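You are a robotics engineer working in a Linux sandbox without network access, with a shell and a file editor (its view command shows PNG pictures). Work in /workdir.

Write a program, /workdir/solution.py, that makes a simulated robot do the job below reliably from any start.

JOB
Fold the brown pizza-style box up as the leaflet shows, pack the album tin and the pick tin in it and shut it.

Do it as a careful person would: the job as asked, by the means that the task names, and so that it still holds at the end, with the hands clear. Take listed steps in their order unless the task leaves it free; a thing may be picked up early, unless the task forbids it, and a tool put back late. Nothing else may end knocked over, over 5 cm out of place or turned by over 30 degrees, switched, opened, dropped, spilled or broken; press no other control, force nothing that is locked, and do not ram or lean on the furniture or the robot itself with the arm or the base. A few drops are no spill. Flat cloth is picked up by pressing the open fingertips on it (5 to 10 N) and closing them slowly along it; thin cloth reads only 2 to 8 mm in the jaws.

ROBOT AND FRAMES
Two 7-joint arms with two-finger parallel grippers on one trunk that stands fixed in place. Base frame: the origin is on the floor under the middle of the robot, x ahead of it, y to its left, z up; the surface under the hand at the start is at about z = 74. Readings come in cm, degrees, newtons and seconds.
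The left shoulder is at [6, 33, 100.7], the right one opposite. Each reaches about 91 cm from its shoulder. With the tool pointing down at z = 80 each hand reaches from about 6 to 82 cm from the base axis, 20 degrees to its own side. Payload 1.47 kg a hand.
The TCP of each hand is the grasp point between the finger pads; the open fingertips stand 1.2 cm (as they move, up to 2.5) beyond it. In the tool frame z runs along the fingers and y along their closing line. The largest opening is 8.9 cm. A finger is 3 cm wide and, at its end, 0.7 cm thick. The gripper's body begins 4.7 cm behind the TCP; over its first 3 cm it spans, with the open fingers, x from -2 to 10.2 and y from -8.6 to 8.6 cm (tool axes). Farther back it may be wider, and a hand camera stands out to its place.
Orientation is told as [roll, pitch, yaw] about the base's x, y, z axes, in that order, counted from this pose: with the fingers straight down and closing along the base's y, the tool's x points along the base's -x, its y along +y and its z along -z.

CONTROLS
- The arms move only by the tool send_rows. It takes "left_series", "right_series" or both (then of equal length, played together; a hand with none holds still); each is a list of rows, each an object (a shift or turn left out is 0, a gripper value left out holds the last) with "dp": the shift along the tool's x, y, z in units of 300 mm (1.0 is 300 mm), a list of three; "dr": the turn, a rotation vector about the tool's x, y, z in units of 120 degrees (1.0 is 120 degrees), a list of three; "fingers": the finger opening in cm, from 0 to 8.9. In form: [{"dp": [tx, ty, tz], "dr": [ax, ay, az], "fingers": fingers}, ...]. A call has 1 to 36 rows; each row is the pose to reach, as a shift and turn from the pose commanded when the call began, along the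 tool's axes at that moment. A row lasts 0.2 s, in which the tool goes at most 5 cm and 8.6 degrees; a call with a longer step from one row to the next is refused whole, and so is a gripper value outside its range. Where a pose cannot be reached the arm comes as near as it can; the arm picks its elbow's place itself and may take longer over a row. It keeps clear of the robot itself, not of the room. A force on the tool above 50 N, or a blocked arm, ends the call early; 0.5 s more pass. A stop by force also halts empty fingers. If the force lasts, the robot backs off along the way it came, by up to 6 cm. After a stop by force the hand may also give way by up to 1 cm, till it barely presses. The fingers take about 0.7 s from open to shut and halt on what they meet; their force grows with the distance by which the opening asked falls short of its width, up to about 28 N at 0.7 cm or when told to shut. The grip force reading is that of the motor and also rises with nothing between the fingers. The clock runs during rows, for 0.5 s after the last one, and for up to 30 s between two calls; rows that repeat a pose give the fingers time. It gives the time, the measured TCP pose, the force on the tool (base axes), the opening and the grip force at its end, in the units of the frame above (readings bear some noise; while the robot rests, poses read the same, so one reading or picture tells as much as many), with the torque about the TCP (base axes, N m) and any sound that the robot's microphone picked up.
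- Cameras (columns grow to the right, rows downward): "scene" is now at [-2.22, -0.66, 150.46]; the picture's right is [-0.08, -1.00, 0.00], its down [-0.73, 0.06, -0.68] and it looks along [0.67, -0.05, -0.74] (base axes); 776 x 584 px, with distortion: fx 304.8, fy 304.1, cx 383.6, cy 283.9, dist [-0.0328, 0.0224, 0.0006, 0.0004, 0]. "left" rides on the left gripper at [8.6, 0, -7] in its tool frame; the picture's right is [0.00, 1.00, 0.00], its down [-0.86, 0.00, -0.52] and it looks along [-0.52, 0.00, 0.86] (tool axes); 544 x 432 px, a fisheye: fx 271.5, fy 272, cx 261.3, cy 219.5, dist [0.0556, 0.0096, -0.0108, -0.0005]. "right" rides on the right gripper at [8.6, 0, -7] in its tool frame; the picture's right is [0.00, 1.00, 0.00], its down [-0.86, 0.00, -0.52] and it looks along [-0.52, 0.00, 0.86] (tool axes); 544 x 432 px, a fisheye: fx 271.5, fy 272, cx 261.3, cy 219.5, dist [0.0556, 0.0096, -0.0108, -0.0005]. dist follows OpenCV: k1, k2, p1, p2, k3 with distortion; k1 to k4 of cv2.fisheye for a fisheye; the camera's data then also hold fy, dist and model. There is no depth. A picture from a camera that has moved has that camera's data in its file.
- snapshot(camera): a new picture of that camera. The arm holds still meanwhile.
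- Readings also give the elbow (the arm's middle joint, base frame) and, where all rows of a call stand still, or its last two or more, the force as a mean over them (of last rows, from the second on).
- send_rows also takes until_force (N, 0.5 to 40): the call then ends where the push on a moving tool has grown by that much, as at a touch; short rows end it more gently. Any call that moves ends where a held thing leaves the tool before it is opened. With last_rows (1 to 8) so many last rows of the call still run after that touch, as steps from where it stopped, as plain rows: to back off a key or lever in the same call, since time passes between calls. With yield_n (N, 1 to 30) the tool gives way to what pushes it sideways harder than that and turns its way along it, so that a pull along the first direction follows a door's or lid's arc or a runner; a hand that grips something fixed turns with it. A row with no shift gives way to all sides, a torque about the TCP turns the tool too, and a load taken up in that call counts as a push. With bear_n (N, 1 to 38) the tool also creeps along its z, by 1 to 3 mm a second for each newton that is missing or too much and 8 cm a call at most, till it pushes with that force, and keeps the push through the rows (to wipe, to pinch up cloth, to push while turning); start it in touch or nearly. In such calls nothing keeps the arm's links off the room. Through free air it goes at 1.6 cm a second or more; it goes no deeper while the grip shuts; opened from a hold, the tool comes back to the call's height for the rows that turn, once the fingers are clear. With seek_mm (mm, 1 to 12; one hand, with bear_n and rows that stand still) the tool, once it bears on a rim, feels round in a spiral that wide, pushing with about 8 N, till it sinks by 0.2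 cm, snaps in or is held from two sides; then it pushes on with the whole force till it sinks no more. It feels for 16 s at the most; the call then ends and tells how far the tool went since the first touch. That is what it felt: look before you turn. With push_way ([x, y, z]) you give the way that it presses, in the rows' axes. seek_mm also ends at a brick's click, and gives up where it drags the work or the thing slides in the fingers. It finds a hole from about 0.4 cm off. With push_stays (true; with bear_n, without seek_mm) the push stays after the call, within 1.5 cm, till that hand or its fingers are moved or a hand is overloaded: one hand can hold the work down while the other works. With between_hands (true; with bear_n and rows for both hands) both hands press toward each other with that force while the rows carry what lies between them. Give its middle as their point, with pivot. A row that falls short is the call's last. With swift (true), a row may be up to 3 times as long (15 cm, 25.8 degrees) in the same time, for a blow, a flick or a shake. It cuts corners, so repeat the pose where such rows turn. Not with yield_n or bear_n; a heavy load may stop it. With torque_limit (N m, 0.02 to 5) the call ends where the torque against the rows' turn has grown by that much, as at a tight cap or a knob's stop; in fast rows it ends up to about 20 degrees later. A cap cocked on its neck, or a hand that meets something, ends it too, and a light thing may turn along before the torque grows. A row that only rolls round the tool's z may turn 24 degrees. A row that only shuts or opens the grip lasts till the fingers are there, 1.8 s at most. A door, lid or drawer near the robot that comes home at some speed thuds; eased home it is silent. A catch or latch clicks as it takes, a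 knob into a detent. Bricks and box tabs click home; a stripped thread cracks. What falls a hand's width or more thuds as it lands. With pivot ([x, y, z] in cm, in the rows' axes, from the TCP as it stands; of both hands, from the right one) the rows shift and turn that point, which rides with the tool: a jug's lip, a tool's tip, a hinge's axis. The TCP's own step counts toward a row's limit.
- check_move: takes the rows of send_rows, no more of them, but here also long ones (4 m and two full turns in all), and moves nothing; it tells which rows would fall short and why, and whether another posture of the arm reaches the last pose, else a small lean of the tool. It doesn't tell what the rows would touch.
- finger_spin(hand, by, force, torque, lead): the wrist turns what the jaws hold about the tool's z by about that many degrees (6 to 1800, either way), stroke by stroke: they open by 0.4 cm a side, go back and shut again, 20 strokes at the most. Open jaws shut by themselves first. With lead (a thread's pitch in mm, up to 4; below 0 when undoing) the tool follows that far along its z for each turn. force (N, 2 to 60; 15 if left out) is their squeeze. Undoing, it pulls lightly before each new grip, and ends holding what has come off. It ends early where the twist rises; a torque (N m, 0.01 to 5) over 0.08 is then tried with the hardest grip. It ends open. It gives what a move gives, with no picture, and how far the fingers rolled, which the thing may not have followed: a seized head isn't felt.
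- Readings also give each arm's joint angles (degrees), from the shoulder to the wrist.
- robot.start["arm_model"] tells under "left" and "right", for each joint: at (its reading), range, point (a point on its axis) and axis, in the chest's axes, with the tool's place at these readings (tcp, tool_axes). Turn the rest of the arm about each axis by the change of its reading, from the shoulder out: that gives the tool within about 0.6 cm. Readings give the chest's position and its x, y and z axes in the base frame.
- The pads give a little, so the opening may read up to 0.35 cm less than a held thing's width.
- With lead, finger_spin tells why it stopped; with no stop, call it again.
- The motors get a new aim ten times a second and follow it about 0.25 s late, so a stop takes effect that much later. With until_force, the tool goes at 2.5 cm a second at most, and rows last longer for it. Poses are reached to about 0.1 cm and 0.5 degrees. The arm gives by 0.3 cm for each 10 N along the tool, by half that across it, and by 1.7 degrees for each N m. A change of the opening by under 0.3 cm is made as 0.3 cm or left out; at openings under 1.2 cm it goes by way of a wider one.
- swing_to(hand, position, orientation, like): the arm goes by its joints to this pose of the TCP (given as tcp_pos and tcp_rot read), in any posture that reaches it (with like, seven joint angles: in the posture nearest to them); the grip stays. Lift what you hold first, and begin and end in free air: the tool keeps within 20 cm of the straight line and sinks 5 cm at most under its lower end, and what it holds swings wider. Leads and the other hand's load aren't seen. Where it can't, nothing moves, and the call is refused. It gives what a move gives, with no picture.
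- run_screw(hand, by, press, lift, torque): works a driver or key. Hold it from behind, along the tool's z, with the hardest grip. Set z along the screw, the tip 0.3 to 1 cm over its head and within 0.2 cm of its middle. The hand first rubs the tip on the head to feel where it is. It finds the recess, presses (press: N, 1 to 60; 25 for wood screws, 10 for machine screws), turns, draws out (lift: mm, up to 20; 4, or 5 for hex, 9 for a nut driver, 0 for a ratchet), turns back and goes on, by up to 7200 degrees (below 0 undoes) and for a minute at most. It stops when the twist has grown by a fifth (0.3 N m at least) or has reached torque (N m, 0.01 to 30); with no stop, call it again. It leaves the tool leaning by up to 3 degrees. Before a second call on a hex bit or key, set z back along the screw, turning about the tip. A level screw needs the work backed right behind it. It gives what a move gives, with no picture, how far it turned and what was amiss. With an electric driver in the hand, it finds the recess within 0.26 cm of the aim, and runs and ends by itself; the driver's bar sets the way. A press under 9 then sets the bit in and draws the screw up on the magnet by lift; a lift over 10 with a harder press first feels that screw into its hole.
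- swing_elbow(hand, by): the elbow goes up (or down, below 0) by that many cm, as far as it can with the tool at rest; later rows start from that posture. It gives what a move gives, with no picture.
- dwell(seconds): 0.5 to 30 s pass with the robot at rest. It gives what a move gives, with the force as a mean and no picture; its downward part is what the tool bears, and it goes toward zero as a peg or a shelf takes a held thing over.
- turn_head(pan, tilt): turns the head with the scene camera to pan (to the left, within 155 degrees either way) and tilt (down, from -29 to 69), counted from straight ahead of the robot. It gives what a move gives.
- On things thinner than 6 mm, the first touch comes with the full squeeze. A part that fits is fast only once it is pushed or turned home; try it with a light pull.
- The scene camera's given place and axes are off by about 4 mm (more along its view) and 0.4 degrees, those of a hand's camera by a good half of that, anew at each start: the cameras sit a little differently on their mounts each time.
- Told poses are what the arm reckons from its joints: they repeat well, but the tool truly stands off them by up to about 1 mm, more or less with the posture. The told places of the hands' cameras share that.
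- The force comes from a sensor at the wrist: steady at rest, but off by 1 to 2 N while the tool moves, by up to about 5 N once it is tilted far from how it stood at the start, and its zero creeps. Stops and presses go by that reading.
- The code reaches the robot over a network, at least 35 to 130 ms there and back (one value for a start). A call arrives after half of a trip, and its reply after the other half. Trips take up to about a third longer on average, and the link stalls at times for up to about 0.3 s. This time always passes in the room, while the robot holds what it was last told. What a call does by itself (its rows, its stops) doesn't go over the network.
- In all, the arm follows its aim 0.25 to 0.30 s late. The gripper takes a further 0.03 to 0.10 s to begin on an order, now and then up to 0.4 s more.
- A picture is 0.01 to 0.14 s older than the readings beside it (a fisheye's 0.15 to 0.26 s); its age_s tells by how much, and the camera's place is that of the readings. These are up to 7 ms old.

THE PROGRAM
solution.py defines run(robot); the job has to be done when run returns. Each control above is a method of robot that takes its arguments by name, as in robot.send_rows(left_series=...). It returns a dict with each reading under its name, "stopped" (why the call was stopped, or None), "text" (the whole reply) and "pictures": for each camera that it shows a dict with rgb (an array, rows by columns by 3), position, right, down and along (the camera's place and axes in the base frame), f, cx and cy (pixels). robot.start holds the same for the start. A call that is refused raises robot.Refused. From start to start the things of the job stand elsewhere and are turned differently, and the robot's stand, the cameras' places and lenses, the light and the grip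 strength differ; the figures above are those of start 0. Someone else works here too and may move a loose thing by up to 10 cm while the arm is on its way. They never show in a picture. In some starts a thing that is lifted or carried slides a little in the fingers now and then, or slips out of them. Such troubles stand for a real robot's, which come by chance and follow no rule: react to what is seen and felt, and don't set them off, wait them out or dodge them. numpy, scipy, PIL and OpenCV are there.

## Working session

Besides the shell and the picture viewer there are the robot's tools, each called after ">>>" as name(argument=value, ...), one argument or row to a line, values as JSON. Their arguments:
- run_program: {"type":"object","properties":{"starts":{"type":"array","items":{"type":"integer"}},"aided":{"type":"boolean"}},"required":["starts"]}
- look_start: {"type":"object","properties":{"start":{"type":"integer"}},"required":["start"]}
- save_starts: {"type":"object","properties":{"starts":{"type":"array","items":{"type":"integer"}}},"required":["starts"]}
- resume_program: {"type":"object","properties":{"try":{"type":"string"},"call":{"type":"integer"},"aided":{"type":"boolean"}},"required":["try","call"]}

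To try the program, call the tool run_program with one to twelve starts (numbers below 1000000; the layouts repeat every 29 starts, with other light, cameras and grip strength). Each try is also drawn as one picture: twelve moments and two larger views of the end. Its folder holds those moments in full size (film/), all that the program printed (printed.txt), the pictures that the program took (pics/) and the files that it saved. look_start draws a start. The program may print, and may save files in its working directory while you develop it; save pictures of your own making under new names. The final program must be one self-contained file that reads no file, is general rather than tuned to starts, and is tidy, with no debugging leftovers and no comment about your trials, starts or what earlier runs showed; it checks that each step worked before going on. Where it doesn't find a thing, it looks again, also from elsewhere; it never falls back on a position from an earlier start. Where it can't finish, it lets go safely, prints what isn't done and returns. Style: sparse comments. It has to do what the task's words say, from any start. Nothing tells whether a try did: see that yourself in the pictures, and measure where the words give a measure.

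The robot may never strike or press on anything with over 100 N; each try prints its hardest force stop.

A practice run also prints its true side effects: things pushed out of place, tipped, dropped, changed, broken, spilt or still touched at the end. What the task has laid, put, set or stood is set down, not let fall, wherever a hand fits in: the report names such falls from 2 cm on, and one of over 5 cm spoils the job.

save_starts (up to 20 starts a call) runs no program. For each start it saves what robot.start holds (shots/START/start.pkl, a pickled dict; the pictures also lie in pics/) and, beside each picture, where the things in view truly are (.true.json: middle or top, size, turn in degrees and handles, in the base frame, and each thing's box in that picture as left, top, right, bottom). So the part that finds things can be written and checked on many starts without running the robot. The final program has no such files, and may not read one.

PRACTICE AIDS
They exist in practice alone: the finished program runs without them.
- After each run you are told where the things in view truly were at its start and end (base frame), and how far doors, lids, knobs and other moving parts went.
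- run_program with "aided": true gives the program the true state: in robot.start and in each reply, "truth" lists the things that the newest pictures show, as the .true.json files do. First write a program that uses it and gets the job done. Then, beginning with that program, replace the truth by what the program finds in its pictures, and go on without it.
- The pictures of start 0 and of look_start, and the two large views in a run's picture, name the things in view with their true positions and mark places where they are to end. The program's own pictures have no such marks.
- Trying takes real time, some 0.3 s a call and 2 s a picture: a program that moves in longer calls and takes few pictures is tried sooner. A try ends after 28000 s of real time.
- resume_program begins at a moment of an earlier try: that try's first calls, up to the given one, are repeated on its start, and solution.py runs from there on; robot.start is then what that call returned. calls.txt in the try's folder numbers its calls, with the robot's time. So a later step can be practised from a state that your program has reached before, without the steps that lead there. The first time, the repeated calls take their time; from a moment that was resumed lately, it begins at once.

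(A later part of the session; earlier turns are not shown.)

```bash
cd /workdir && ls && cat src/motion.py && cat src/dbg.py
```

```text
all_scene.png
e1.py
e2.py
e3.py
e4.py
e5.py
k1.py
kin.py
mont.py
p.sh
pics
runs
shots
solution.py
src
start0
tools.py
v.png
v1.png
v2.png
v3.png
import numpy as np
import cv2
from scipy.spatial.transform import Rotation

DOWN = np.diag([-1.0, 1.0, -1.0])
X, Y, Z = np.eye(3)


def unit(v):
    v = np.asarray(v, float)
    return v / np.linalg.norm(v)


def turn(axis, degrees):
    return Rotation.from_rotvec(unit(axis) * degrees, degrees=True).as_matrix()


def from_rpy(rpy):
    return Rotation.from_euler("xyz", rpy, degrees=True).as_matrix() @ DOWN


def to_rpy(R):
    return Rotation.from_matrix(R @ DOWN).as_euler("xyz", degrees=True)


def rotvec(R):
    return Rotation.from_matrix(R).as_rotvec(degrees=True)


class Pose:
    def __init__(self, p, R, gap=None):
        self.p, self.R, self.gap = np.array(p, float), np.array(R, float), gap

    def shifted(self, d):
        return Pose(self.p + d, self.R, self.gap)

    def opened(self, gap):
        return Pose(self.p, self.R, gap)


def between(a, b, step, angle=8.0):
    w = rotvec(a.R.T @ b.R)
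    n = int(max(np.linalg.norm(b.p - a.p) / step, np.linalg.norm(w) / angle) * 0.999) + 1
    gap = a.gap if b.gap is None else b.gap
    return [Pose(a.p + (b.p - a.p) * k / n, a.R @ Rotation.from_rotvec(w * k / n, degrees=True).as_matrix(), gap)
            for k in range(1, n + 1)]


def tool(z, x):
    z = unit(z)
    x = unit(np.array(x, float) - z * np.dot(x, z))
    return np.column_stack([x, np.cross(z, x), z])


def at(point, R, local, gap=None):
    return Pose(np.array(point) - R @ np.array(local, float), R, gap)


class Arm:
    def __init__(self, model, chest):
        self.zero, self.limits = np.array(model["at"]), np.array(model["range"])
        self.points, self.axes = np.array(model["point"]) + chest, [unit(a) for a in model["axis"]]
        self.tcp, self.R = np.array(model["tcp"]) + chest, np.array(model["tool_axes"]).T

    def forward(self, q):
        R, t, points, axes = np.eye(3), np.zeros(3), [], []
        for point, axis, angle in zip(self.points, self.axes, np.radians(q - self.zero)):
            points.append(R @ point + t)
            axes.append(R @ axis)
            Q = cv2.Rodrigues(axis * angle)[0]
            t, R = t + R @ (point - Q @ point), R @ Q
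        return R @ self.tcp + t, R @ self.R, np.array(points), np.array(axes)

    def joints(self, pose):
        """Joint angles for a pose with the elbow up."""
        q = np.array([0.0, 20, 0, 100, 0, 60, 0])
        for i in range(40):
            p, R, points, axes = self.forward(q)
            error = np.r_[pose.p - p, 20 * np.radians(rotvec(pose.R @ R.T))]
            J = np.vstack([np.cross(axes, p - points).T, 20 * axes.T, 10 * np.eye(7)[2]])
            d = J.T @ np.linalg.solve(J @ J.T + np.eye(7), np.r_[error, -10 * np.radians(q[2])])
            q += np.degrees(d) * min(1, 0.4 / max(np.abs(d).max(), 1e-9))
        q[6] = (q[6] + 180) % 360 - 180
        return np.clip(q, *self.limits.T)


class Rig:
    def __init__(self, robot):
        self.robot = robot
        self.now = robot.start
        self.aim = {h: self.pose(h) for h in ("left", "right")}
        self.arms = {h: Arm(ARM_MODEL[h] if "arm_model" not in robot.start else robot.start["arm_model"][h], np.array([0, 0, 100.7])) for h in self.aim}

    def pose(self, hand):
        return Pose(self.now[hand + "_tcp_pos"], from_rpy(self.now[hand + "_tcp_rot"]), self.now[hand + "_width"])

    def force(self, hand):
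        return np.array(self.now[hand + "_wrist_force"])

    def rows(self, hand, poses):
        a = self.aim[hand]
        rows = []
        for q in poses:
            row = {"dp": (a.R.T @ (q.p - a.p) / 30).tolist(), "dr": (rotvec(a.R.T @ q.R) / 120).tolist()}
            if q.gap is not None and q.gap != a.gap:
                row["fingers"] = float(np.clip(q.gap, 0, 8.9))
            elif rows and "fingers" in rows[-1]:
                row["fingers"] = float(np.clip(a.gap, 0, 8.9)) if q.gap is not None else rows[-1]["fingers"]
            rows.append(row)
        return rows

    def play(self, tracks, **options):
        n = max(len(t) for t in tracks.values())
        tracks = {h: t + t[-1:] * (n - len(t)) for h, t in tracks.items()}
        for i in range(0, n, 36):
            part = {h: t[i:i + 36] for h, t in tracks.items()}
            self.now = self.robot.send_rows(**{h + "_series": self.rows(h, t) for h, t in part.items()}, **options)
            for h, t in part.items():
                gap = self.aim[h].gap if t[-1].gap is None else t[-1].gap
                self.aim[h] = (self.pose(h) if self.now["stopped"] else t[-1]).opened(gap)
            if self.now["stopped"]:
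                return self.now["stopped"]
            extra = [l for l in self.now["text"].split("\n")[21:] if not l.startswith(("head pan", "truth", "chest"))]
            if extra:
                print("   NOTE", str(extra)[:400])

    def track(self, hand, poses, step=4.0, angle=8.0):
        out = [self.aim[hand]]
        for q in poses:
            out += between(out[-1], q, step, angle)
        return out[1:]

    def move(self, hand, *poses, step=4.0, angle=8.0, **options):
        return self.play({hand: self.track(hand, poses, step, angle)}, **options)

    def grip(self, hand, gap):
        return self.play({hand: [self.aim[hand].opened(gap)]})

    def swing(self, hand, q):
        like = self.arms[hand].joints(q).tolist()
        self.now = self.robot.swing_to(hand=hand, position=q.p.tolist(), orientation=to_rpy(q.R).tolist(), like=like)
        self.aim[hand] = Pose(q.p, q.R, self.aim[hand].gap)

    def resync(self, hand):
        self.aim[hand] = self.pose(hand).opened(self.aim[hand].gap)

    def picture(self, camera):
        self.shot = self.robot.snapshot(camera=camera)
        return self.shot["pictures"][camera]

np.set_printoptions(precision=2, suppress=True, linewidth=200)
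SHOW = ()
def say(rig, tag='', hands=('left','right')):
    r = rig.now
    print(f"[{r['clock']:.1f}] {tag} stop={r['stopped']}", {k: v for k, v in r.items() if 'sound' in k or 'heard' in k} or '')
    for h in hands:
        print('    ', h[0], r[h+'_tcp_pos'], r[h+'_tcp_rot'], 'err', rig.pose(h).p - rig.aim[h].p, 'F', r[h+'_wrist_force'], 'w', r[h+'_width'], r[h+'_finger_force'], 'q', np.round(r[h+'_joint angles']).astype(int))
def angles(rig, cam='scene'):
    rig.picture(cam)
    T = rig.shot.get('truth') or []
    if isinstance(T, dict): T = T['things']
    out = []
    for t in T:
        n = t['name'].replace('brown pizza-style box', '').strip()
        n = {'front wall': 'FW', 'wall top': 'WT', 'inner wall': 'IW', 'back wall': 'BW', 'lid': 'LID', 'lid flap': 'FLAP'}.get(n, n if 'tin' in n else ''.join(w[0] for w in n.split()))
        if 'now' in t: out.append(f"{n}={t['now']:.0f}")
        elif n in ('',) + SHOW: out.append(f"{n or 'BOX'} {t['centre']} {t['yaw']} t{t['tilt']}")
    print('   TRUTH', ' '.join(sorted(out)))
    return T
ARM_MODEL = {'left': {'at': [40.83, -7.61, -11.68, 115.58, -1.67, 71.77, -150.18], 'range': [[-175.0, 175.0], [-116.0, 118.0], [-175.0, 175.0], [-3.0, 181.0], [-175.0, 175.0], [-95.0, 178.0], [-175.0, 175.0]], 'point': [[6.0, 33.0, 0.0], [6.0, 33.0, 0.0], [3.07, 35.54, 29.04], [7.62, 33.01, 29.72], [38.08, 15.85, 26.43], [38.08, 15.85, 26.43], [44.7, 12.08, 16.75]], 'axis': [[0.0, 0.0, -1.0], [0.6538, 0.7567, 0.0], [0.1001, -0.0865, -0.9912], [0.4884, 0.8722, -0.0268], [-0.8252, 0.4716, 0.311], [0.4965, 0.8681, 0.001], [-0.0022, 0.0001, 1.0]], 'slides': [False, False, False, False, False, False, False], 'tcp': [44.73, 12.07, 1.77], 'tool_axes': [[-1.0, -0.0009, -0.0022], [-0.0009, 1.0, -0.0001], [0.0022, -0.0001, -1.0]]}, 'right':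 {'at': [67.38, -32.75, -49.21, 127.39, -24.8, 76.8, -150.81], 'range': [[-175.0, 175.0], [-116.0, 118.0], [-175.0, 175.0], [-3.0, 181.0], [-175.0, 175.0], [-95.0, 178.0], [-175.0, 175.0]], 'point': [[6.0, -33.0, 0.0], [6.0, -33.0, 0.0], [-0.1, -47.63, 24.64], [4.68, -46.5, 26.5], [36.78, -32.3, 25.47], [36.78, -32.3, 25.47], [43.4, -28.59, 15.76]], 'axis': [[0.0, 0.0, 1.0], [-0.923, 0.3847, 0.0], [-0.2081, -0.4994, 0.841], [-0.3581, 0.839, 0.4096], [0.8496, 0.4748, -0.2298], [-0.4875, 0.8731, 0.0015], [-0.0021, 0.0006, -1.0]], 'slides': [False, False, False, False, False, False, False], 'tcp': [43.36, -28.58, 0.78], 'tool_axes': [[-1.0, 0.0003, 0.0021], [0.0003, 1.0, 0.0006], [-0.0021, 0.0006, -1.0]]}}
_log = open('log.txt', 'w')
def print(*a):
    _log.write(' '.join(str(x) for x in a) + '\n'); _log.flush()
def true_frame(rig, cam='scene'):
    T = {t['name'].replace('brown pizza-style box', '').strip(): t for t in angles(rig, cam)}
    c = np.array(T['']['centre']); yaw = T['']['yaw'] + 180
    for n, t in T.items():
        if n in ('back wall', 'lid', 'front wall', 'inner wall', 'lid flap'):
            a = np.array(t['axis']) * (1 if n in ('front wall', 'inner wall') else -1); yaw = np.degrees(np.arctan2(a[1], a[0])); break
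    return np.array([c[0], c[1], 74.0]), turn(Z, yaw)
```

```bash
cd /workdir && cat src/common.py && cat e5.py
```

```text
TABLE = 74.0
TIP = np.array([0, 0, 2.45])
CORNER = np.array([1.47, 0, 2.45])


def flat(heading):
    return turn(Z, heading) @ X


def upright(heading, lean=0.0, towards=0.0):
    """Fingers down, camera towards heading; then the fingers are swung by lean to point along towards."""
    return turn(flat(towards - 90), lean) @ tool(-Z, flat(heading))


class Frame:
    def __init__(self, x, y, yaw):
        self.o, self.yaw, self.R = np.array([x, y, TABLE]), yaw, turn(Z, yaw)
        self.u, self.v = self.R[:, 0], self.R[:, 1]

    def __call__(self, u, v, z=0.0):
        return self.o + self.R @ [u, v, z]

    def towards(self, other, k, spin):
        return Frame(*(self.o + (other.o - self.o) * k)[:2], self.yaw + spin * k)

    def carried(self, pose, other):
        Q = other.R @ self.R.T
        return Pose(other.o + Q @ (pose.p - self.o), Q @ pose.R, pose.gap)


def wrap(a):
    return (a + 180) % 360 - 180


def locate(rig, cam='scene'):
    o, R = true_frame(rig, cam)
    return Frame(o[0], o[1], np.degrees(np.arctan2(R[1, 0], R[0, 0])))


def travel(rig, goals, height=TABLE + 13):
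    tracks = {}
    for h, q in goals.items():
        a = rig.aim[h]
        way = [a.shifted(Z * max(0, height - a.p[2])), q.shifted(Z * max(0, height - q.p[2])), q]
        if np.linalg.norm(rotvec(a.R.T @ q.R)) > 120:
            way.insert(1, Pose((way[0].p + way[1].p) / 2, upright(0)))
        tracks[h] = rig.track(h, way, step=4.8, angle=8.4)
    rig.play(tracks)
    for h, q in goals.items():
        if np.linalg.norm(rig.pose(h).p - q.p) > 0.2:
            say(rig, 'SHORT', [h]); rig.resync(h); rig.move(h, q)


def hold(rig, hand, point, R, force=15):
    travel(rig, {hand: at(point + Z * 0.6, R, TIP, 0.0).shifted(Z * 1.47 * abs(R[2, 0]))})
    rig.play({hand: [rig.aim[hand]] * 5}, bear_n=force, push_stays=True, push_way=(R.T @ -Z).tolist()); say(rig, 'hold', [hand]); rig.resync(hand)


def rise(rig, *hands, height=TABLE + 13):
    for h in hands: rig.resync(h)
    rig.play({h: rig.track(h, [rig.aim[h].shifted(Z * max(0.1, height - rig.aim[h].p[2]))]) for h in hands})
    for h in hands: rig.resync(h)


def drag(rig, box, goal):
    spin = wrap(goal.yaw - box.yaw)
    spots = sorted([box(0, 3, 0.6), box(0, -21, 0.6)], key=lambda p: -p[1])
    tilt = wrap(2 * box.yaw) / 2
    travel(rig, {h: at(p, upright(tilt), [0, 0, 1.22], 8.9) for h, p in zip(('left', 'right'), spots)})
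    rig.play({h: [rig.aim[h]] * 4 for h in rig.aim}, bear_n=10); say(rig, 'down')
    for h in rig.aim: rig.resync(h)
    n = int(max(np.linalg.norm(goal(0, v) - box(0, v)) for v in (3, -21)) / 1.0) + 1
    rig.play({h: [box.carried(rig.aim[h], box.towards(goal, k / n, spin)) for k in range(1, n + 1)] for h in rig.aim}, bear_n=10); say(rig, 'dragged')
    rise(rig, 'left', 'right')


def arc(crease, out, R, r, t):
    along, normal = (out * np.cos(a) + Z * np.sin(a) for a in np.radians([t, t - 90]))
    across = R[:, 0] * np.sign(R[2, 0] or 1)
    level = 180 - np.degrees(np.arccos(-R[2, 2]))
    shift = np.interp(t, [level - 35, level + 10], [-1, 1]) * (across @ along)
    return at(crease + Z * 0.15 + along * (r + 1.47 * shift) + normal * (0.15 + 1.47 * abs(across @ normal)), R, TIP, 0.0)


def fold_up(rig, hand, crease, out, R, r, tops, wait=4, cam=None, clear=4):
    a = arc(crease, out, R, r, 0)
    travel(rig, {hand: a.shifted(out * clear + Z * 3)})
    rig.move(hand, a.shifted(out * clear - Z * 1.8), a.shifted(-Z * 1.8), step=2); say(rig, 'under', [hand])
    last = -20
    for t in tops:
        rig.play({hand: [arc(crease, out, R, r, x) for x in np.arange(last + 10, t, 10)] + [arc(crease, out, R, r, t)] * 2}); print(t, rig.force(hand), rig.now['stopped'] or ''); angles(rig, cam or hand); last = t
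        if np.linalg.norm(rig.force(hand)) > 9: break
    rig.robot.dwell(seconds=wait); say(rig, 'top', [hand])
    rig.play({hand: [arc(crease, out, R, r, x) for x in np.arange(t, t * 0.4, -10)]})
    rig.move(hand, rig.aim[hand].shifted(out * 4 + Z * 4)); angles(rig, cam or hand)


def carry(rig, hand, box, goal, side, spin, lift=0.5):
    heading = wrap(box.yaw + 90)
    if np.sign(heading) == np.sign(spin): heading = wrap(heading + 180)
    R = upright(heading)
    travel(rig, {hand: at(box(side * 9.5, -4, 2.2), R, TIP, 4.0)})
    rig.move(hand, at(box(side * 9.2, -4, 2.2), R, TIP, 4.0)); rig.grip(hand, 0); say(rig, 'pinched', [hand])
    start = rig.aim[hand].shifted(Z * lift)
    n = int(abs(spin) / 6) + 3
    path = []
    for k in range(n + 1):
        f = box.towards(goal, k / n, spin)
        path.append(box.carried(start, f).shifted(X * 2.5 * np.sin(np.pi * k / n)))
    rig.play({hand: path + [path[-1].shifted(-Z * lift)] * 2}); say(rig, 'carried', [hand])
    rig.grip(hand, 3.5)
    rise(rig, hand)


def fold_ear(rig, hand, box, su, sv, tops, r=4.3, off=1.5):
    s = np.radians(83)
    up, inn = su * box.u * np.cos(s) + Z * np.sin(s), -su * box.u * np.sin(s) + Z * np.cos(s)
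    flip = np.sign(-su * box.u[0])
    def ear(t):
        t = np.radians(t)
        d = sv * box.v * np.cos(t) + inn * np.sin(t); n = sv * box.v * np.sin(t) - inn * np.cos(t)
        p = box(su * 9.2, sv * 7.3, 0.15) + up * 2.4 + r * d + off * n
        return at([p[0], p[1], TABLE + 1.3], tool(-Z, flip * d), TIP, 0.0)
    travel(rig, {hand: ear(-20)})
    last = -20
    for t in tops:
        rig.play({hand: [ear(x) for x in np.arange(last + 8, t, 8)] + [ear(t)] * 2})
        if len(tops) > 1: print('ear', t, rig.force(hand), rig.now['stopped'] or ''); angles(rig, hand)
        last = t
        if np.linalg.norm(rig.force(hand)) > 8: break
    rig.robot.dwell(seconds=3); say(rig, 'ear top', [hand])
    rig.play({hand: [ear(x) for x in np.arange(last - 8, 85, -8)]})
    rise(rig, hand); angles(rig, hand)


def polar(r, degrees):
    return r * np.array([np.cos(np.radians(degrees)), np.sin(np.radians(degrees))])


def reach(gap):
    return np.interp(gap, [0, 1.2, 2, 3.5, 5, 7, 8.9], [2.43, 2.54, 2.53, 2.45, 2.28, 1.85, 1.22])


def on_inner(wall, roll, d, off):
    return np.array([7.7, 0.15]) + polar(5.3, wall) + polar(0.7, wall + roll / 2) + polar(d, wall + roll) + polar(off, wall + roll - 90)


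def on_wall(wall, d, off):
    return np.array([7.7, 0.15]) + polar(d, wall) + polar(off, wall - 90)


def jaws(box, u, a, b):
    """The pose that puts the fingertips at a (outer) and b (inner), given as (v, z) in the box."""
    gap, tilt = np.linalg.norm(a - b), np.degrees(np.arctan2(b[1] - a[1], a[0] - b[0]))
    return at(box(u, *(a + b) / 2), upright(wrap(2 * box.yaw) / 2, tilt, box.yaw - 90), [0, 0, reach(gap)], gap)


def glide(points, step):
    points = np.array(points, float)
    s = np.r_[0, np.cumsum(np.abs(np.diff(points, axis=0)).max(axis=1) / step)]
    return np.stack([np.interp(np.linspace(0, s[-1], int(s[-1]) + 2)[1:], s, c) for c in points.T], 1)


def follow(rig, hand, path):
    while path:
        stop = rig.play({hand: path[:36]})
        if stop and "left the tool" not in stop:
            return stop
        print('follow', stop) if stop else 0
        path = path[max(1, int(stop.split("row ")[1].split()[0]) - 1) if stop else 36:]

def on_lid(box, u, wall, lid, d, off):
    p = np.array([7.6, 0.15]) + polar(5.3, wall) + polar(d, wall + lid) + polar(off, wall + lid - 90)
    return box(u, -p[0], p[1])

def go(rig, hand, q, height=TABLE + 14):
    travel(rig, {hand: q}, height)

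def ear_pose(box, su, sv, t, side=89, r=4.0):
    R = upright(wrap(2 * box.yaw) / 2)
    c, s = np.cos(np.radians(t)), np.sin(np.radians(t))
    off = 0.15 + 1.47 * abs(c) + 1.2 * abs(s)
    lean = 1.3 / np.tan(np.radians(side))
    return at(box(su * (9.2 + lean - r * s + off * c), sv * (7.3 + r * c + off * s), 1.3), R, TIP, 0.0)





def on_flap(box, u, wall, lid, flap, d, off):
    p = np.array([7.6, 0.15]) + polar(5.3, wall) + polar(14.3, wall + lid) + polar(d, wall + lid + flap) + polar(off, wall + lid + flap - 90)
    return box(u, -p[0], p[1])

def run(robot):
    rig = Rig(robot)
    edge = 39.5
    box = locate(rig, 'right')
    rig.move('left', Pose([40, 10, 92], upright(0)))
    rig.swing('left', Pose([45, 15, 92], upright(0)))
    travel(rig, {'right': Pose([36, -28, 88], upright(-100, 40, 80))})
    hold(rig, 'left', box(0, -19, 0.3), upright(0, 20, -90))
    R = upright(-100, 40, 80)
    fold_up(rig, 'right', box(-6.0, -27.2), -box.v, R, 3.4, (92,), wait=0.5)
    rise(rig, 'left', 'right')
    box = locate(rig, 'right')
    q = at(box(0, 7.35, 2.5), upright(box.yaw), TIP, 4)
    travel(rig, {'left': q}); rig.grip('left', 0); say(rig, 'pinched', ['left'])
    for su, R in ((-1, upright(0, 40, 0)), (1, upright(0, 20, 180))):
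        crease, out = box(su * 8.7, -20), su * box.u
        travel(rig, {'right': arc(crease, out, R, 3.2, 60)})
        rig.play({'right': [arc(crease, out, R, 3.2, x) for x in np.arange(65, 166, 5)]})
        robot.dwell(seconds=4)
        rig.play({'right': [arc(crease, out, R, 3.2, x) for x in np.arange(165, 70, -10)]})
        rise(rig, 'right')
    for su, top in ((1, 160), (-1, 160)):
        travel(rig, {'right': ear_pose(box, su, -1, 60)})
        rig.play({'right': [ear_pose(box, su, -1, t) for t in np.arange(top - 96, top + 1, 12)]})
        robot.dwell(seconds=4)
        rig.play({'right': [ear_pose(box, su, -1, t) for t in np.arange(top - 12, 80, -12)]})
        rise(rig, 'right')
    R = upright(-100, 40, 80)
    crease = box(-6.0, -7.6)
    a = arc(crease, -box.v, R, 17.5, 0)
    go(rig, 'right', a.shifted(-box.v * 7 + Z * 3))
    rig.move('right', a.shifted(-box.v * 7 - Z * 2.5), a.shifted(-Z * 2.5), step=2)
    rig.play({'right': [arc(crease, -box.v, R, 17.5, x) for x in np.arange(-4, 102, 5)]}); angles(rig, 'left')
    robot.dwell(seconds=4)
    rig.play({'right': [arc(crease, -box.v, R, 17.5, x) for x in np.arange(95, 30, -5)]})
    rig.move('right', rig.aim['right'].shifted(-box.v * 7))
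    goal = Frame(edge + 14, 0, 0)
    rig.move('right', Pose([45, -35, 95], rig.aim['right'].R))
    g = box.carried(rig.aim['left'], goal)
    rig.move('left', rig.aim['left'].shifted(Z * 0.5), g.shifted(Z * 0.5), g, step=2)
    rig.grip('left', 3.5)
    rise(rig, 'left')
    travel(rig, {'right': Pose([53, -34, 90], upright(90, 50, 90))})
    box = locate(rig, 'left')
    close(rig, box)

def lid_pose(box, wall, lid, d, lean=50):
    R = upright(box.yaw + 90, lean, box.yaw + 90)
    along = unit(on_lid(box, 0, wall, lid, 1, 0) - on_lid(box, 0, wall, lid, 0, 0))
    k = R[:, 0] @ along
    return at(on_lid(box, 0, wall, lid, d + 1.47 * k * np.interp(wall + lid - 180 + lean, [-20, 10], [-1, 1]), 0.15 + 1.47 * np.sqrt(1 - k * k)), R, TIP, 0)

def close(rig, box):
    L = upright(box.yaw, 45, box.yaw - 90)
    hold(rig, 'left', box(0, 7.15, 5.0), L, 12)
    q = lid_pose(box, 28, 0, 12)
    travel(rig, {'right': q.shifted(-box.v * 7)}); say(rig, 'behind')
    rig.move('right', q, *[lid_pose(box, w, 0, 12) for w in (40, 50, 60, 70, 80, 90)], step=2); angles(rig, 'left')
    rig.move('right', *[lid_pose(box, 90, l, 12 - l / 5) for l in (10, 20, 30, 40)], step=1); say(rig, 'half'); angles(rig, 'left')
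    rig.resync('left')
    rig.move('left', rig.aim['left'].shifted(Z * 1), rig.aim['left'].shifted(Z * 2 + box.v * 6), step=1); say(rig, 'alone'); angles(rig, 'left')
    rig.move('right', *[lid_pose(box, 90, l, 4) for l in (50, 58, 66)], step=0.5); say(rig, '66'); angles(rig, 'left')
    tuck = lambda l, f, d: at(on_flap(box, 0, 90, l, f, d, 0.15), L, TIP + [0, 0, 0.1], 0).shifted(box.v * 0.3)
    rig.move('left', tuck(66, 40, 3.4))
    for f in (60, 80, 90, 100):
        rig.move('left', tuck(66, f, np.interp(f, [50, 100], [3.4, 2.6])), step=0.5); print(f, rig.force('left'), rig.force('right')); angles(rig, 'left')
    for l, d in ((70, 2.6), (74, 2.4), (78, 1.8)):
        rig.play({'left': rig.track('left', [tuck(l, 100, d)], step=0.3), 'right': rig.track('right', [lid_pose(box, 90, l, 4)], step=0.1)}); print(l, rig.force('left'), rig.force('right')); angles(rig, 'left')
    rig.move('left', rig.aim['left'].shifted(box.v * 3 + Z * 3)); angles(rig, 'left')
    rig.move('right', lid_pose(box, 90, 90, 4), step=0.3); say(rig, 'down'); angles(rig, 'left')
    hold(rig, 'left', box(0, 4.5, 6.0), upright(box.yaw, 25, box.yaw - 90), 10); angles(rig, 'left')
    rise(rig, 'right'); rig.robot.dwell(seconds=6); angles(rig, 'left')
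    rig.resync('left'); rig.move('left', rig.aim['left'].shifted(Z * 2), step=0.3); angles(rig, 'left')
    rise(rig, 'left', height=TABLE + 20)
    for k in range(3): rig.robot.dwell(seconds=10); angles(rig, 'left')
```

```bash
cd /workdir && cat runs/036_start0/calls.txt | tail -50 && cat runs/036_start0/log.txt | tail -40; cat e3.py; cat e4.py; cat p.sh tools.py mont.py
```

```text
296 466.0 s send_rows
297 472.7 s send_rows
298 472.8 s snapshot
299 475.1 s send_rows
300 475.9 s send_rows
301 477.5 s send_rows
302 478.6 s send_rows
303 482.4 s send_rows
304 482.5 s snapshot
305 485.0 s send_rows
306 485.1 s snapshot
307 488.1 s send_rows
308 488.1 s snapshot
309 490.1 s send_rows
310 490.1 s snapshot
311 491.1 s send_rows
312 492.2 s send_rows
313 492.3 s snapshot
314 493.5 s send_rows
315 493.5 s snapshot
316 494.5 s send_rows
317 494.6 s snapshot
318 495.3 s send_rows
319 495.4 s snapshot
320 496.8 s send_rows
321 496.8 s snapshot
322 498.0 s send_rows
323 498.0 s snapshot
324 499.2 s send_rows
325 499.2 s snapshot
326 500.2 s send_rows
327 500.3 s snapshot
328 501.4 s send_rows
329 501.5 s snapshot
330 503.1 s send_rows
331 503.8 s send_rows
332 505.4 s send_rows
333 505.4 s snapshot
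334 506.7 s send_rows
335 513.3 s dwell
336 513.3 s snapshot
337 515.3 s send_rows
338 515.4 s snapshot
339 516.7 s send_rows
340 527.3 s dwell
341 527.3 s snapshot
342 537.9 s dwell
343 537.9 s snapshot
344 548.5 s dwell
345 548.5 s snapshot
     l [53.58, 8.7, 81.58] [45.4, 0.3, 179.8] err [0.05 0.03 0.  ] F [-3.3, 0.6, 11.7] w 0.0 22.5 q [  1  24  14 121  63  44 -38]
     r [53.48, -6.84, 84.61] [0.3, 50.0, -89.9] err [-0.02 -0.03  0.05] F [1.0, -2.7, 4.0] w 0.0 22.6 q [  40   24  -29  120   79   61 -132]
   TRUTH BOX [53.6, -0.1, 74.1] 180.0 t0 BW=91 FLAP=50 FW=90 IW=97 LID=40 WT=82 lbe=92 llw=92 ls=89 rbe=95 rlw=92 rs=89
[488.1] alone stop=None 
     l [53.5, 14.69, 83.01] [44.8, -0.1, -180.0] err [-0.08 -0.01 -0.57] F [-0.9, 0.5, -1.4] w 0.0 22.2 q [ -4  20  11 123  59  50 -39]
     r [53.5, -6.86, 84.56] [0.2, 49.9, -89.9] err [ 0.   -0.05 -0.  ] F [1.2, -2.1, 3.2] w 0.0 22.1 q [  40   24  -29  120   79   61 -132]
   TRUTH BOX [53.6, -0.1, 74.1] 180.0 t0 BW=90 FLAP=50 FW=90 IW=97 LID=40 WT=82 lbe=92 llw=92 ls=89 rbe=95 rlw=92 rs=89
[490.1] 66 stop=None 
     l [53.5, 14.71, 83.0] [44.8, -0.1, -179.9] err [-0.08  0.01 -0.58] F [-0.9, 0.4, -1.5] w 0.0 22.7 q [ -4  20  11 123  59  50 -39]
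     r [53.51, -5.08, 83.77] [0.1, 49.9, -90.0] err [ 0.01 -0.04 -0.14] F [1.2, -1.2, 0.3] w 0.0 22.8 q [  41   25  -27  119   81   59 -132]
   TRUTH BOX [53.6, 11.5, 74.1] -180.0 t0 BW=48 FLAP=50 FW=90 IW=97 LID=18 WT=82 lfe=90 llw=92 ls=89 rbe=94 rlw=92 rs=89
60 [-0.8  0.6 -1.4] [ 1.4 -1.3  0.2]
   TRUTH BOX [53.6, 11.6, 74.1] -180.0 t0 BW=48 FLAP=50 FW=90 IW=97 LID=18 WT=82 lbe=92 llw=92 ls=89 rbe=94 rlw=92 rs=89
80 [-0.9  0.6 -1.4] [ 1.3 -1.3  0.3]
   TRUTH BOX [53.6, 11.6, 74.1] -180.0 t0 BW=48 FLAP=50 FW=90 IW=97 LID=18 WT=82 lbe=92 llw=92 ls=89 rbe=94 rlw=92 rs=89
90 [-1.   0.8 -1.5] [ 1.3 -1.3  0.3]
   TRUTH BOX [53.6, 11.6, 74.1] -180.0 t0 BW=48 FLAP=50 FW=90 IW=97 LID=18 WT=82 lbe=92 llw=92 ls=89 rbe=94 rlw=92 rs=89
100 [-0.8  0.7 -1.4] [ 1.2 -1.3  0.3]
   TRUTH BOX [53.6, 11.6, 74.1] -180.0 t0 BW=47 FLAP=50 FW=90 IW=97 LID=18 WT=82 lbe=92 llw=92 ls=89 rbe=94 rlw=92 rs=89
70 [-1.   0.4 -1.3] [ 1.2 -1.1  0.3]
   TRUTH BOX [53.6, 11.7, 74.1] -180.0 t0 BW=47 FLAP=50 FW=90 IW=97 LID=18 WT=82 lbe=92 llw=92 ls=89 rbe=94 rlw=92 rs=89
74 [-0.9  0.5 -1.2] [ 1.1 -1.3  0.9]
   TRUTH BOX [53.6, 11.7, 74.1] -180.0 t0 BW=48 FLAP=50 FW=90 IW=97 LID=19 WT=82 lbe=92 llw=92 ls=89 rbe=94 rlw=92 rs=89
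78 [-0.9  0.6 -1.1] [ 1.5 -1.3  0.8]
   TRUTH BOX [53.6, 11.7, 74.1] -180.0 t0 BW=48 FLAP=50 FW=90 IW=97 LID=19 WT=82 lbe=92 llw=92 ls=89 rbe=94 rlw=92 rs=89
   TRUTH BOX [53.6, 11.7, 74.1] -180.0 t0 BW=48 FLAP=50 FW=90 IW=97 LID=19 WT=82 lbe=92 llw=92 ls=89 rbe=94 rlw=92 rs=89
[501.4] down stop=None 
     l [53.38, 11.64, 84.78] [44.3, -0.5, -179.6] err [-0.12  0.04 -0.65] F [-0.8, 0.5, -1.2] w 0.0 22.5 q [ -1  18  12 123  59  48 -34]
     r [53.5, -4.68, 82.24] [0.2, 49.9, -90.0] err [ 0.   -0.05 -0.06] F [1.3, -1.3, 1.3] w 0.0 22.6 q [  40   28  -26  118   83   59 -134]
   TRUTH BOX [53.6, 11.7, 74.1] -180.0 t0 BW=49 FLAP=52 FW=90 IW=97 LID=20 WT=82 lbe=92 llw=92 ls=89 rbe=94 rlw=92 rs=89
[503.1] SHORT stop=None 
     l [53.53, 5.43, 82.25] [24.4, -0.6, -179.6] err [ 0.03 -0.01 -0.57] F [-0.3, 0.1, -0.4] w 0.0 22.7 q [ 14  22  11 118  33  35  -2]
[505.4] hold stop=None 
     l [53.41, 5.48, 80.46] [24.8, 0.2, 179.9] err [-0.09  0.04 -2.36] F [-0.5, 0.3, -0.8] w 0.0 22.6 q [ 13  24  12 119  35  32  -5]
   TRUTH BOX [53.6, 11.7, 74.1] -180.0 t0 BW=49 FLAP=51 FW=90 IW=97 LID=20 WT=82 lbe=92 llw=92 ls=89 rbe=94 rlw=92 rs=89
   TRUTH BOX [53.6, 12.4, 74.1] 180.0 t0 BW=51 FLAP=50 IW=97 LID=19 WT=82 lbe=92 llw=92 ls=89 rbe=94 rlw=92 rs=89
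   TRUTH BOX [53.6, 12.4, 74.1] 180.0 t0 BW=51 FLAP=50 FW=90 IW=97 LID=19 WT=82 lbe=92 llw=92 ls=89 rbe=94 rlw=92 rs=89
   TRUTH BOX [53.6, 12.4, 74.1] 180.0 t0 BW=51 FLAP=50 FW=90 IW=97 LID=19 WT=82 lbe=92 llw=92 ls=89 rbe=94 rlw=92 rs=89
   TRUTH BOX [53.6, 12.4, 74.1] 180.0 t0 BW=51 FLAP=50 FW=90 IW=97 LID=19 WT=82 lbe=92 llw=92 ls=89 rbe=94 rlw=92 rs=89
   TRUTH BOX [53.6, 12.4, 74.1] 180.0 t0 BW=51 FLAP=50 FW=90 IW=97 LID=19 WT=82 lbe=92 llw=92 ls=89 rbe=94 rlw=92 rs=89

def run(robot):
    rig = Rig(robot)
    edge = 39.5
    rig.swing('left', Pose([50, 20, 98], upright(0)))
    rig.swing('right', Pose([50, -35, 98], upright(0)))
    box = locate(rig)
    drag(rig, box, Frame(edge + 8.5, -2, 0))
    box = locate(rig, 'right')
    travel(rig, {'left': Pose([36, 5, 88], upright(0, 40, 0))})
    hold(rig, 'right', box(2, -5.5, 0.3), upright(0, 25, 90))
    fold_up(rig, 'left', box(-9.2, 0), -box.u, upright(0, 40, 0), 4.2, (140, 145))
    rise(rig, 'right')
    box = locate(rig, 'left')
    travel(rig, {'right': Pose([50, -45, 95], upright(0))})
    carry(rig, 'left', box, Frame(edge + 9.5, -11, 180), -1, -180)
    box = locate(rig, 'left')
    travel(rig, {'left': Pose([36, 0, 88], upright(0, 40, 0))})
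    hold(rig, 'right', box(-1, 3, 0.3), upright(0, 25, 90))
    fold_up(rig, 'left', box(9.2, -4), box.u, upright(0, 40, 0), 4.2, (140, 145))
    rise(rig, 'right')
    box = locate(rig, 'left')
    travel(rig, {'right': Pose([48, -32, 90], upright(0))})
    hold(rig, 'left', box(0, -4.5, 0.3), upright(0, 25, -90))
    fold_ear(rig, 'right', box, 1, 1, (30, 60, 90, 120, 135, 150, 165, 180))
    fold_ear(rig, 'right', box, -1, 1, (160,))
    travel(rig, {'right': Pose([48, -32, 90], upright(0))})
    rise(rig, 'left')
    box = locate(rig, 'right')
    travel(rig, {'left': Pose([48, 8, 90], upright(0))})
    hold(rig, 'right', box(0, 3, 0.3), upright(0, 25, 90))
    fold_ear(rig, 'left', box, 1, -1, (160,))
    fold_ear(rig, 'left', box, -1, -1, (160,))
    travel(rig, {'left': Pose([48, 8, 90], upright(0))})
    rise(rig, 'right')
    box = locate(rig, 'right')

def run(robot):
    rig = Rig(robot)
    box = locate(rig, 'left')
    for tilt, z in ((-2, 1.3), (12, 1.3), (-2, 1.3), (12, 1.3), (-2, 1.3), (10, 1.5), (-2, 1.6), (8, 1.7), (0, 1.7), (0, 2.2), (0, 2.7), (0, 1.5)):
        q = at(box(0, 7.85 - rig.now['right_width'] / 2, z), upright(wrap(2 * box.yaw) / 2, tilt, box.yaw - 90), TIP, 0)
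        follow(rig, 'right', rig.track('right', [q], angle=4)); say(rig, f'tilt {tilt} {z}', ['right']); angles(rig, 'left')
    rig.grip('right', 3); angles(rig, 'left')
#!/bin/bash
d=$(ls -d runs/* | tail -1); [ -n "$1" ] && d=$(ls -d runs/$1*)
echo $d; grep -v '^[. ]*$' $d/printed.txt $d/log.txt -h | grep -v "stops so far" | sed 's/the force on the tool changed.*/TOUCH/; s/stop=None//' | sed -E 's/ [a-zA-Z]+=-?0\b//g' | cut -c1-${2:-240}
import numpy as np, cv2, json
from PIL import Image
def load(path):
    c=json.load(open(path[:-4]+'.json'))
    for k in ('position','right','down','along','dist'): c[k]=np.array(c[k],float)
    c['rgb']=np.array(Image.open(path).convert('RGB')); return c
def project(c,P):
    d=np.asarray(P,float)-c['position']
    x,y,z=d@c['right'],d@c['down'],d@c['along']; k=c['dist']
    if c['model']=='fisheye':
        r=np.hypot(x,y)+1e-9; t=np.arctan2(r,z); t2=t*t
        s=t*(1+t2*(k[0]+t2*(k[1]+t2*(k[2]+t2*k[3]))))/r
        a,b=x*s,y*s
    else:
        x,y=x/z,y/z; r2=x*x+y*y; s=1+r2*(k[0]+r2*(k[1]+r2*k[4]))
        a=x*s+2*k[2]*x*y+k[3]*(r2+2*x*x); b=y*s+k[2]*(r2+2*y*y)+2*k[3]*x*y
    return np.stack([c['cx']+c['f']*a,c['cy']+c['fy']*b],-1)
def rect(c,o,ex,ey,xr,yr,res):
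    xs=np.arange(xr[0],xr[1],1/res)+.5/res; ys=np.arange(yr[0],yr[1],1/res)+.5/res
    X,Y=np.meshgrid(xs,ys)
    P=np.array(o)+X[...,None]*np.array(ex)+Y[...,None]*np.array(ey)
    uv=project(c,P).astype(np.float32)
    return cv2.remap(c['rgb'],uv[...,0],uv[...,1],cv2.INTER_CUBIC)
def grid(im,xr,yr,res,step=1,lab=2):
    im=im.copy(); ov=im.copy()
    for x in np.arange(np.ceil(xr[0]),xr[1],step):
        i=int(round((x-xr[0])*res)); cv2.line(ov,(i,0),(i,im.shape[0]),(0,0,255) if x%5 else (255,0,0),1)
    for y in np.arange(np.ceil(yr[0]),yr[1],step):
        i=int(round((y-yr[0])*res)); cv2.line(ov,(0,i),(im.shape[1],i),(0,0,255) if y%5 else (255,0,0),1)
    im=cv2.addWeighted(im,.75,ov,.25,0)
    for x in np.arange(np.ceil(xr[0]),xr[1],step):
        if x%lab==0: cv2.putText(im,f'{x:.0f}',(int((x-xr[0])*res)-6,12),0,.4,(255,0,0),1)
    for y in np.arange(np.ceil(yr[0]),yr[1],step):
        if y%lab==0: cv2.putText(im,f'{y:.0f}',(0,int((y-yr[0])*res)+4),0,.4,(255,0,0),1)
    return im
import sys
from PIL import Image, ImageDraw
def mont(files,out,cols=2,scale=1.5,rot=0):
    ims=[Image.open(f).convert('RGB') for f in files]
    ims=[im.rotate(rot) for im in ims]
    w=int(544*scale);h=int(432*scale)
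    W=Image.new('RGB',(w*cols,h*((len(ims)+cols-1)//cols)))
    for i,(im,f) in enumerate(zip(ims,files)):
        s=min(w/im.width,h/im.height)
        im=im.resize((int(im.width*s),int(im.height*s)),Image.LANCZOS)
        ImageDraw.Draw(im).text((3,3),f.split('/')[-1],fill=(255,0,0))
        W.paste(im,(w*(i%cols),h*(i//cols)))
    W.save(out)
if __name__=='__main__':
    mont(sys.argv[4:],sys.argv[1],int(sys.argv[2]),float(sys.argv[3]))
```

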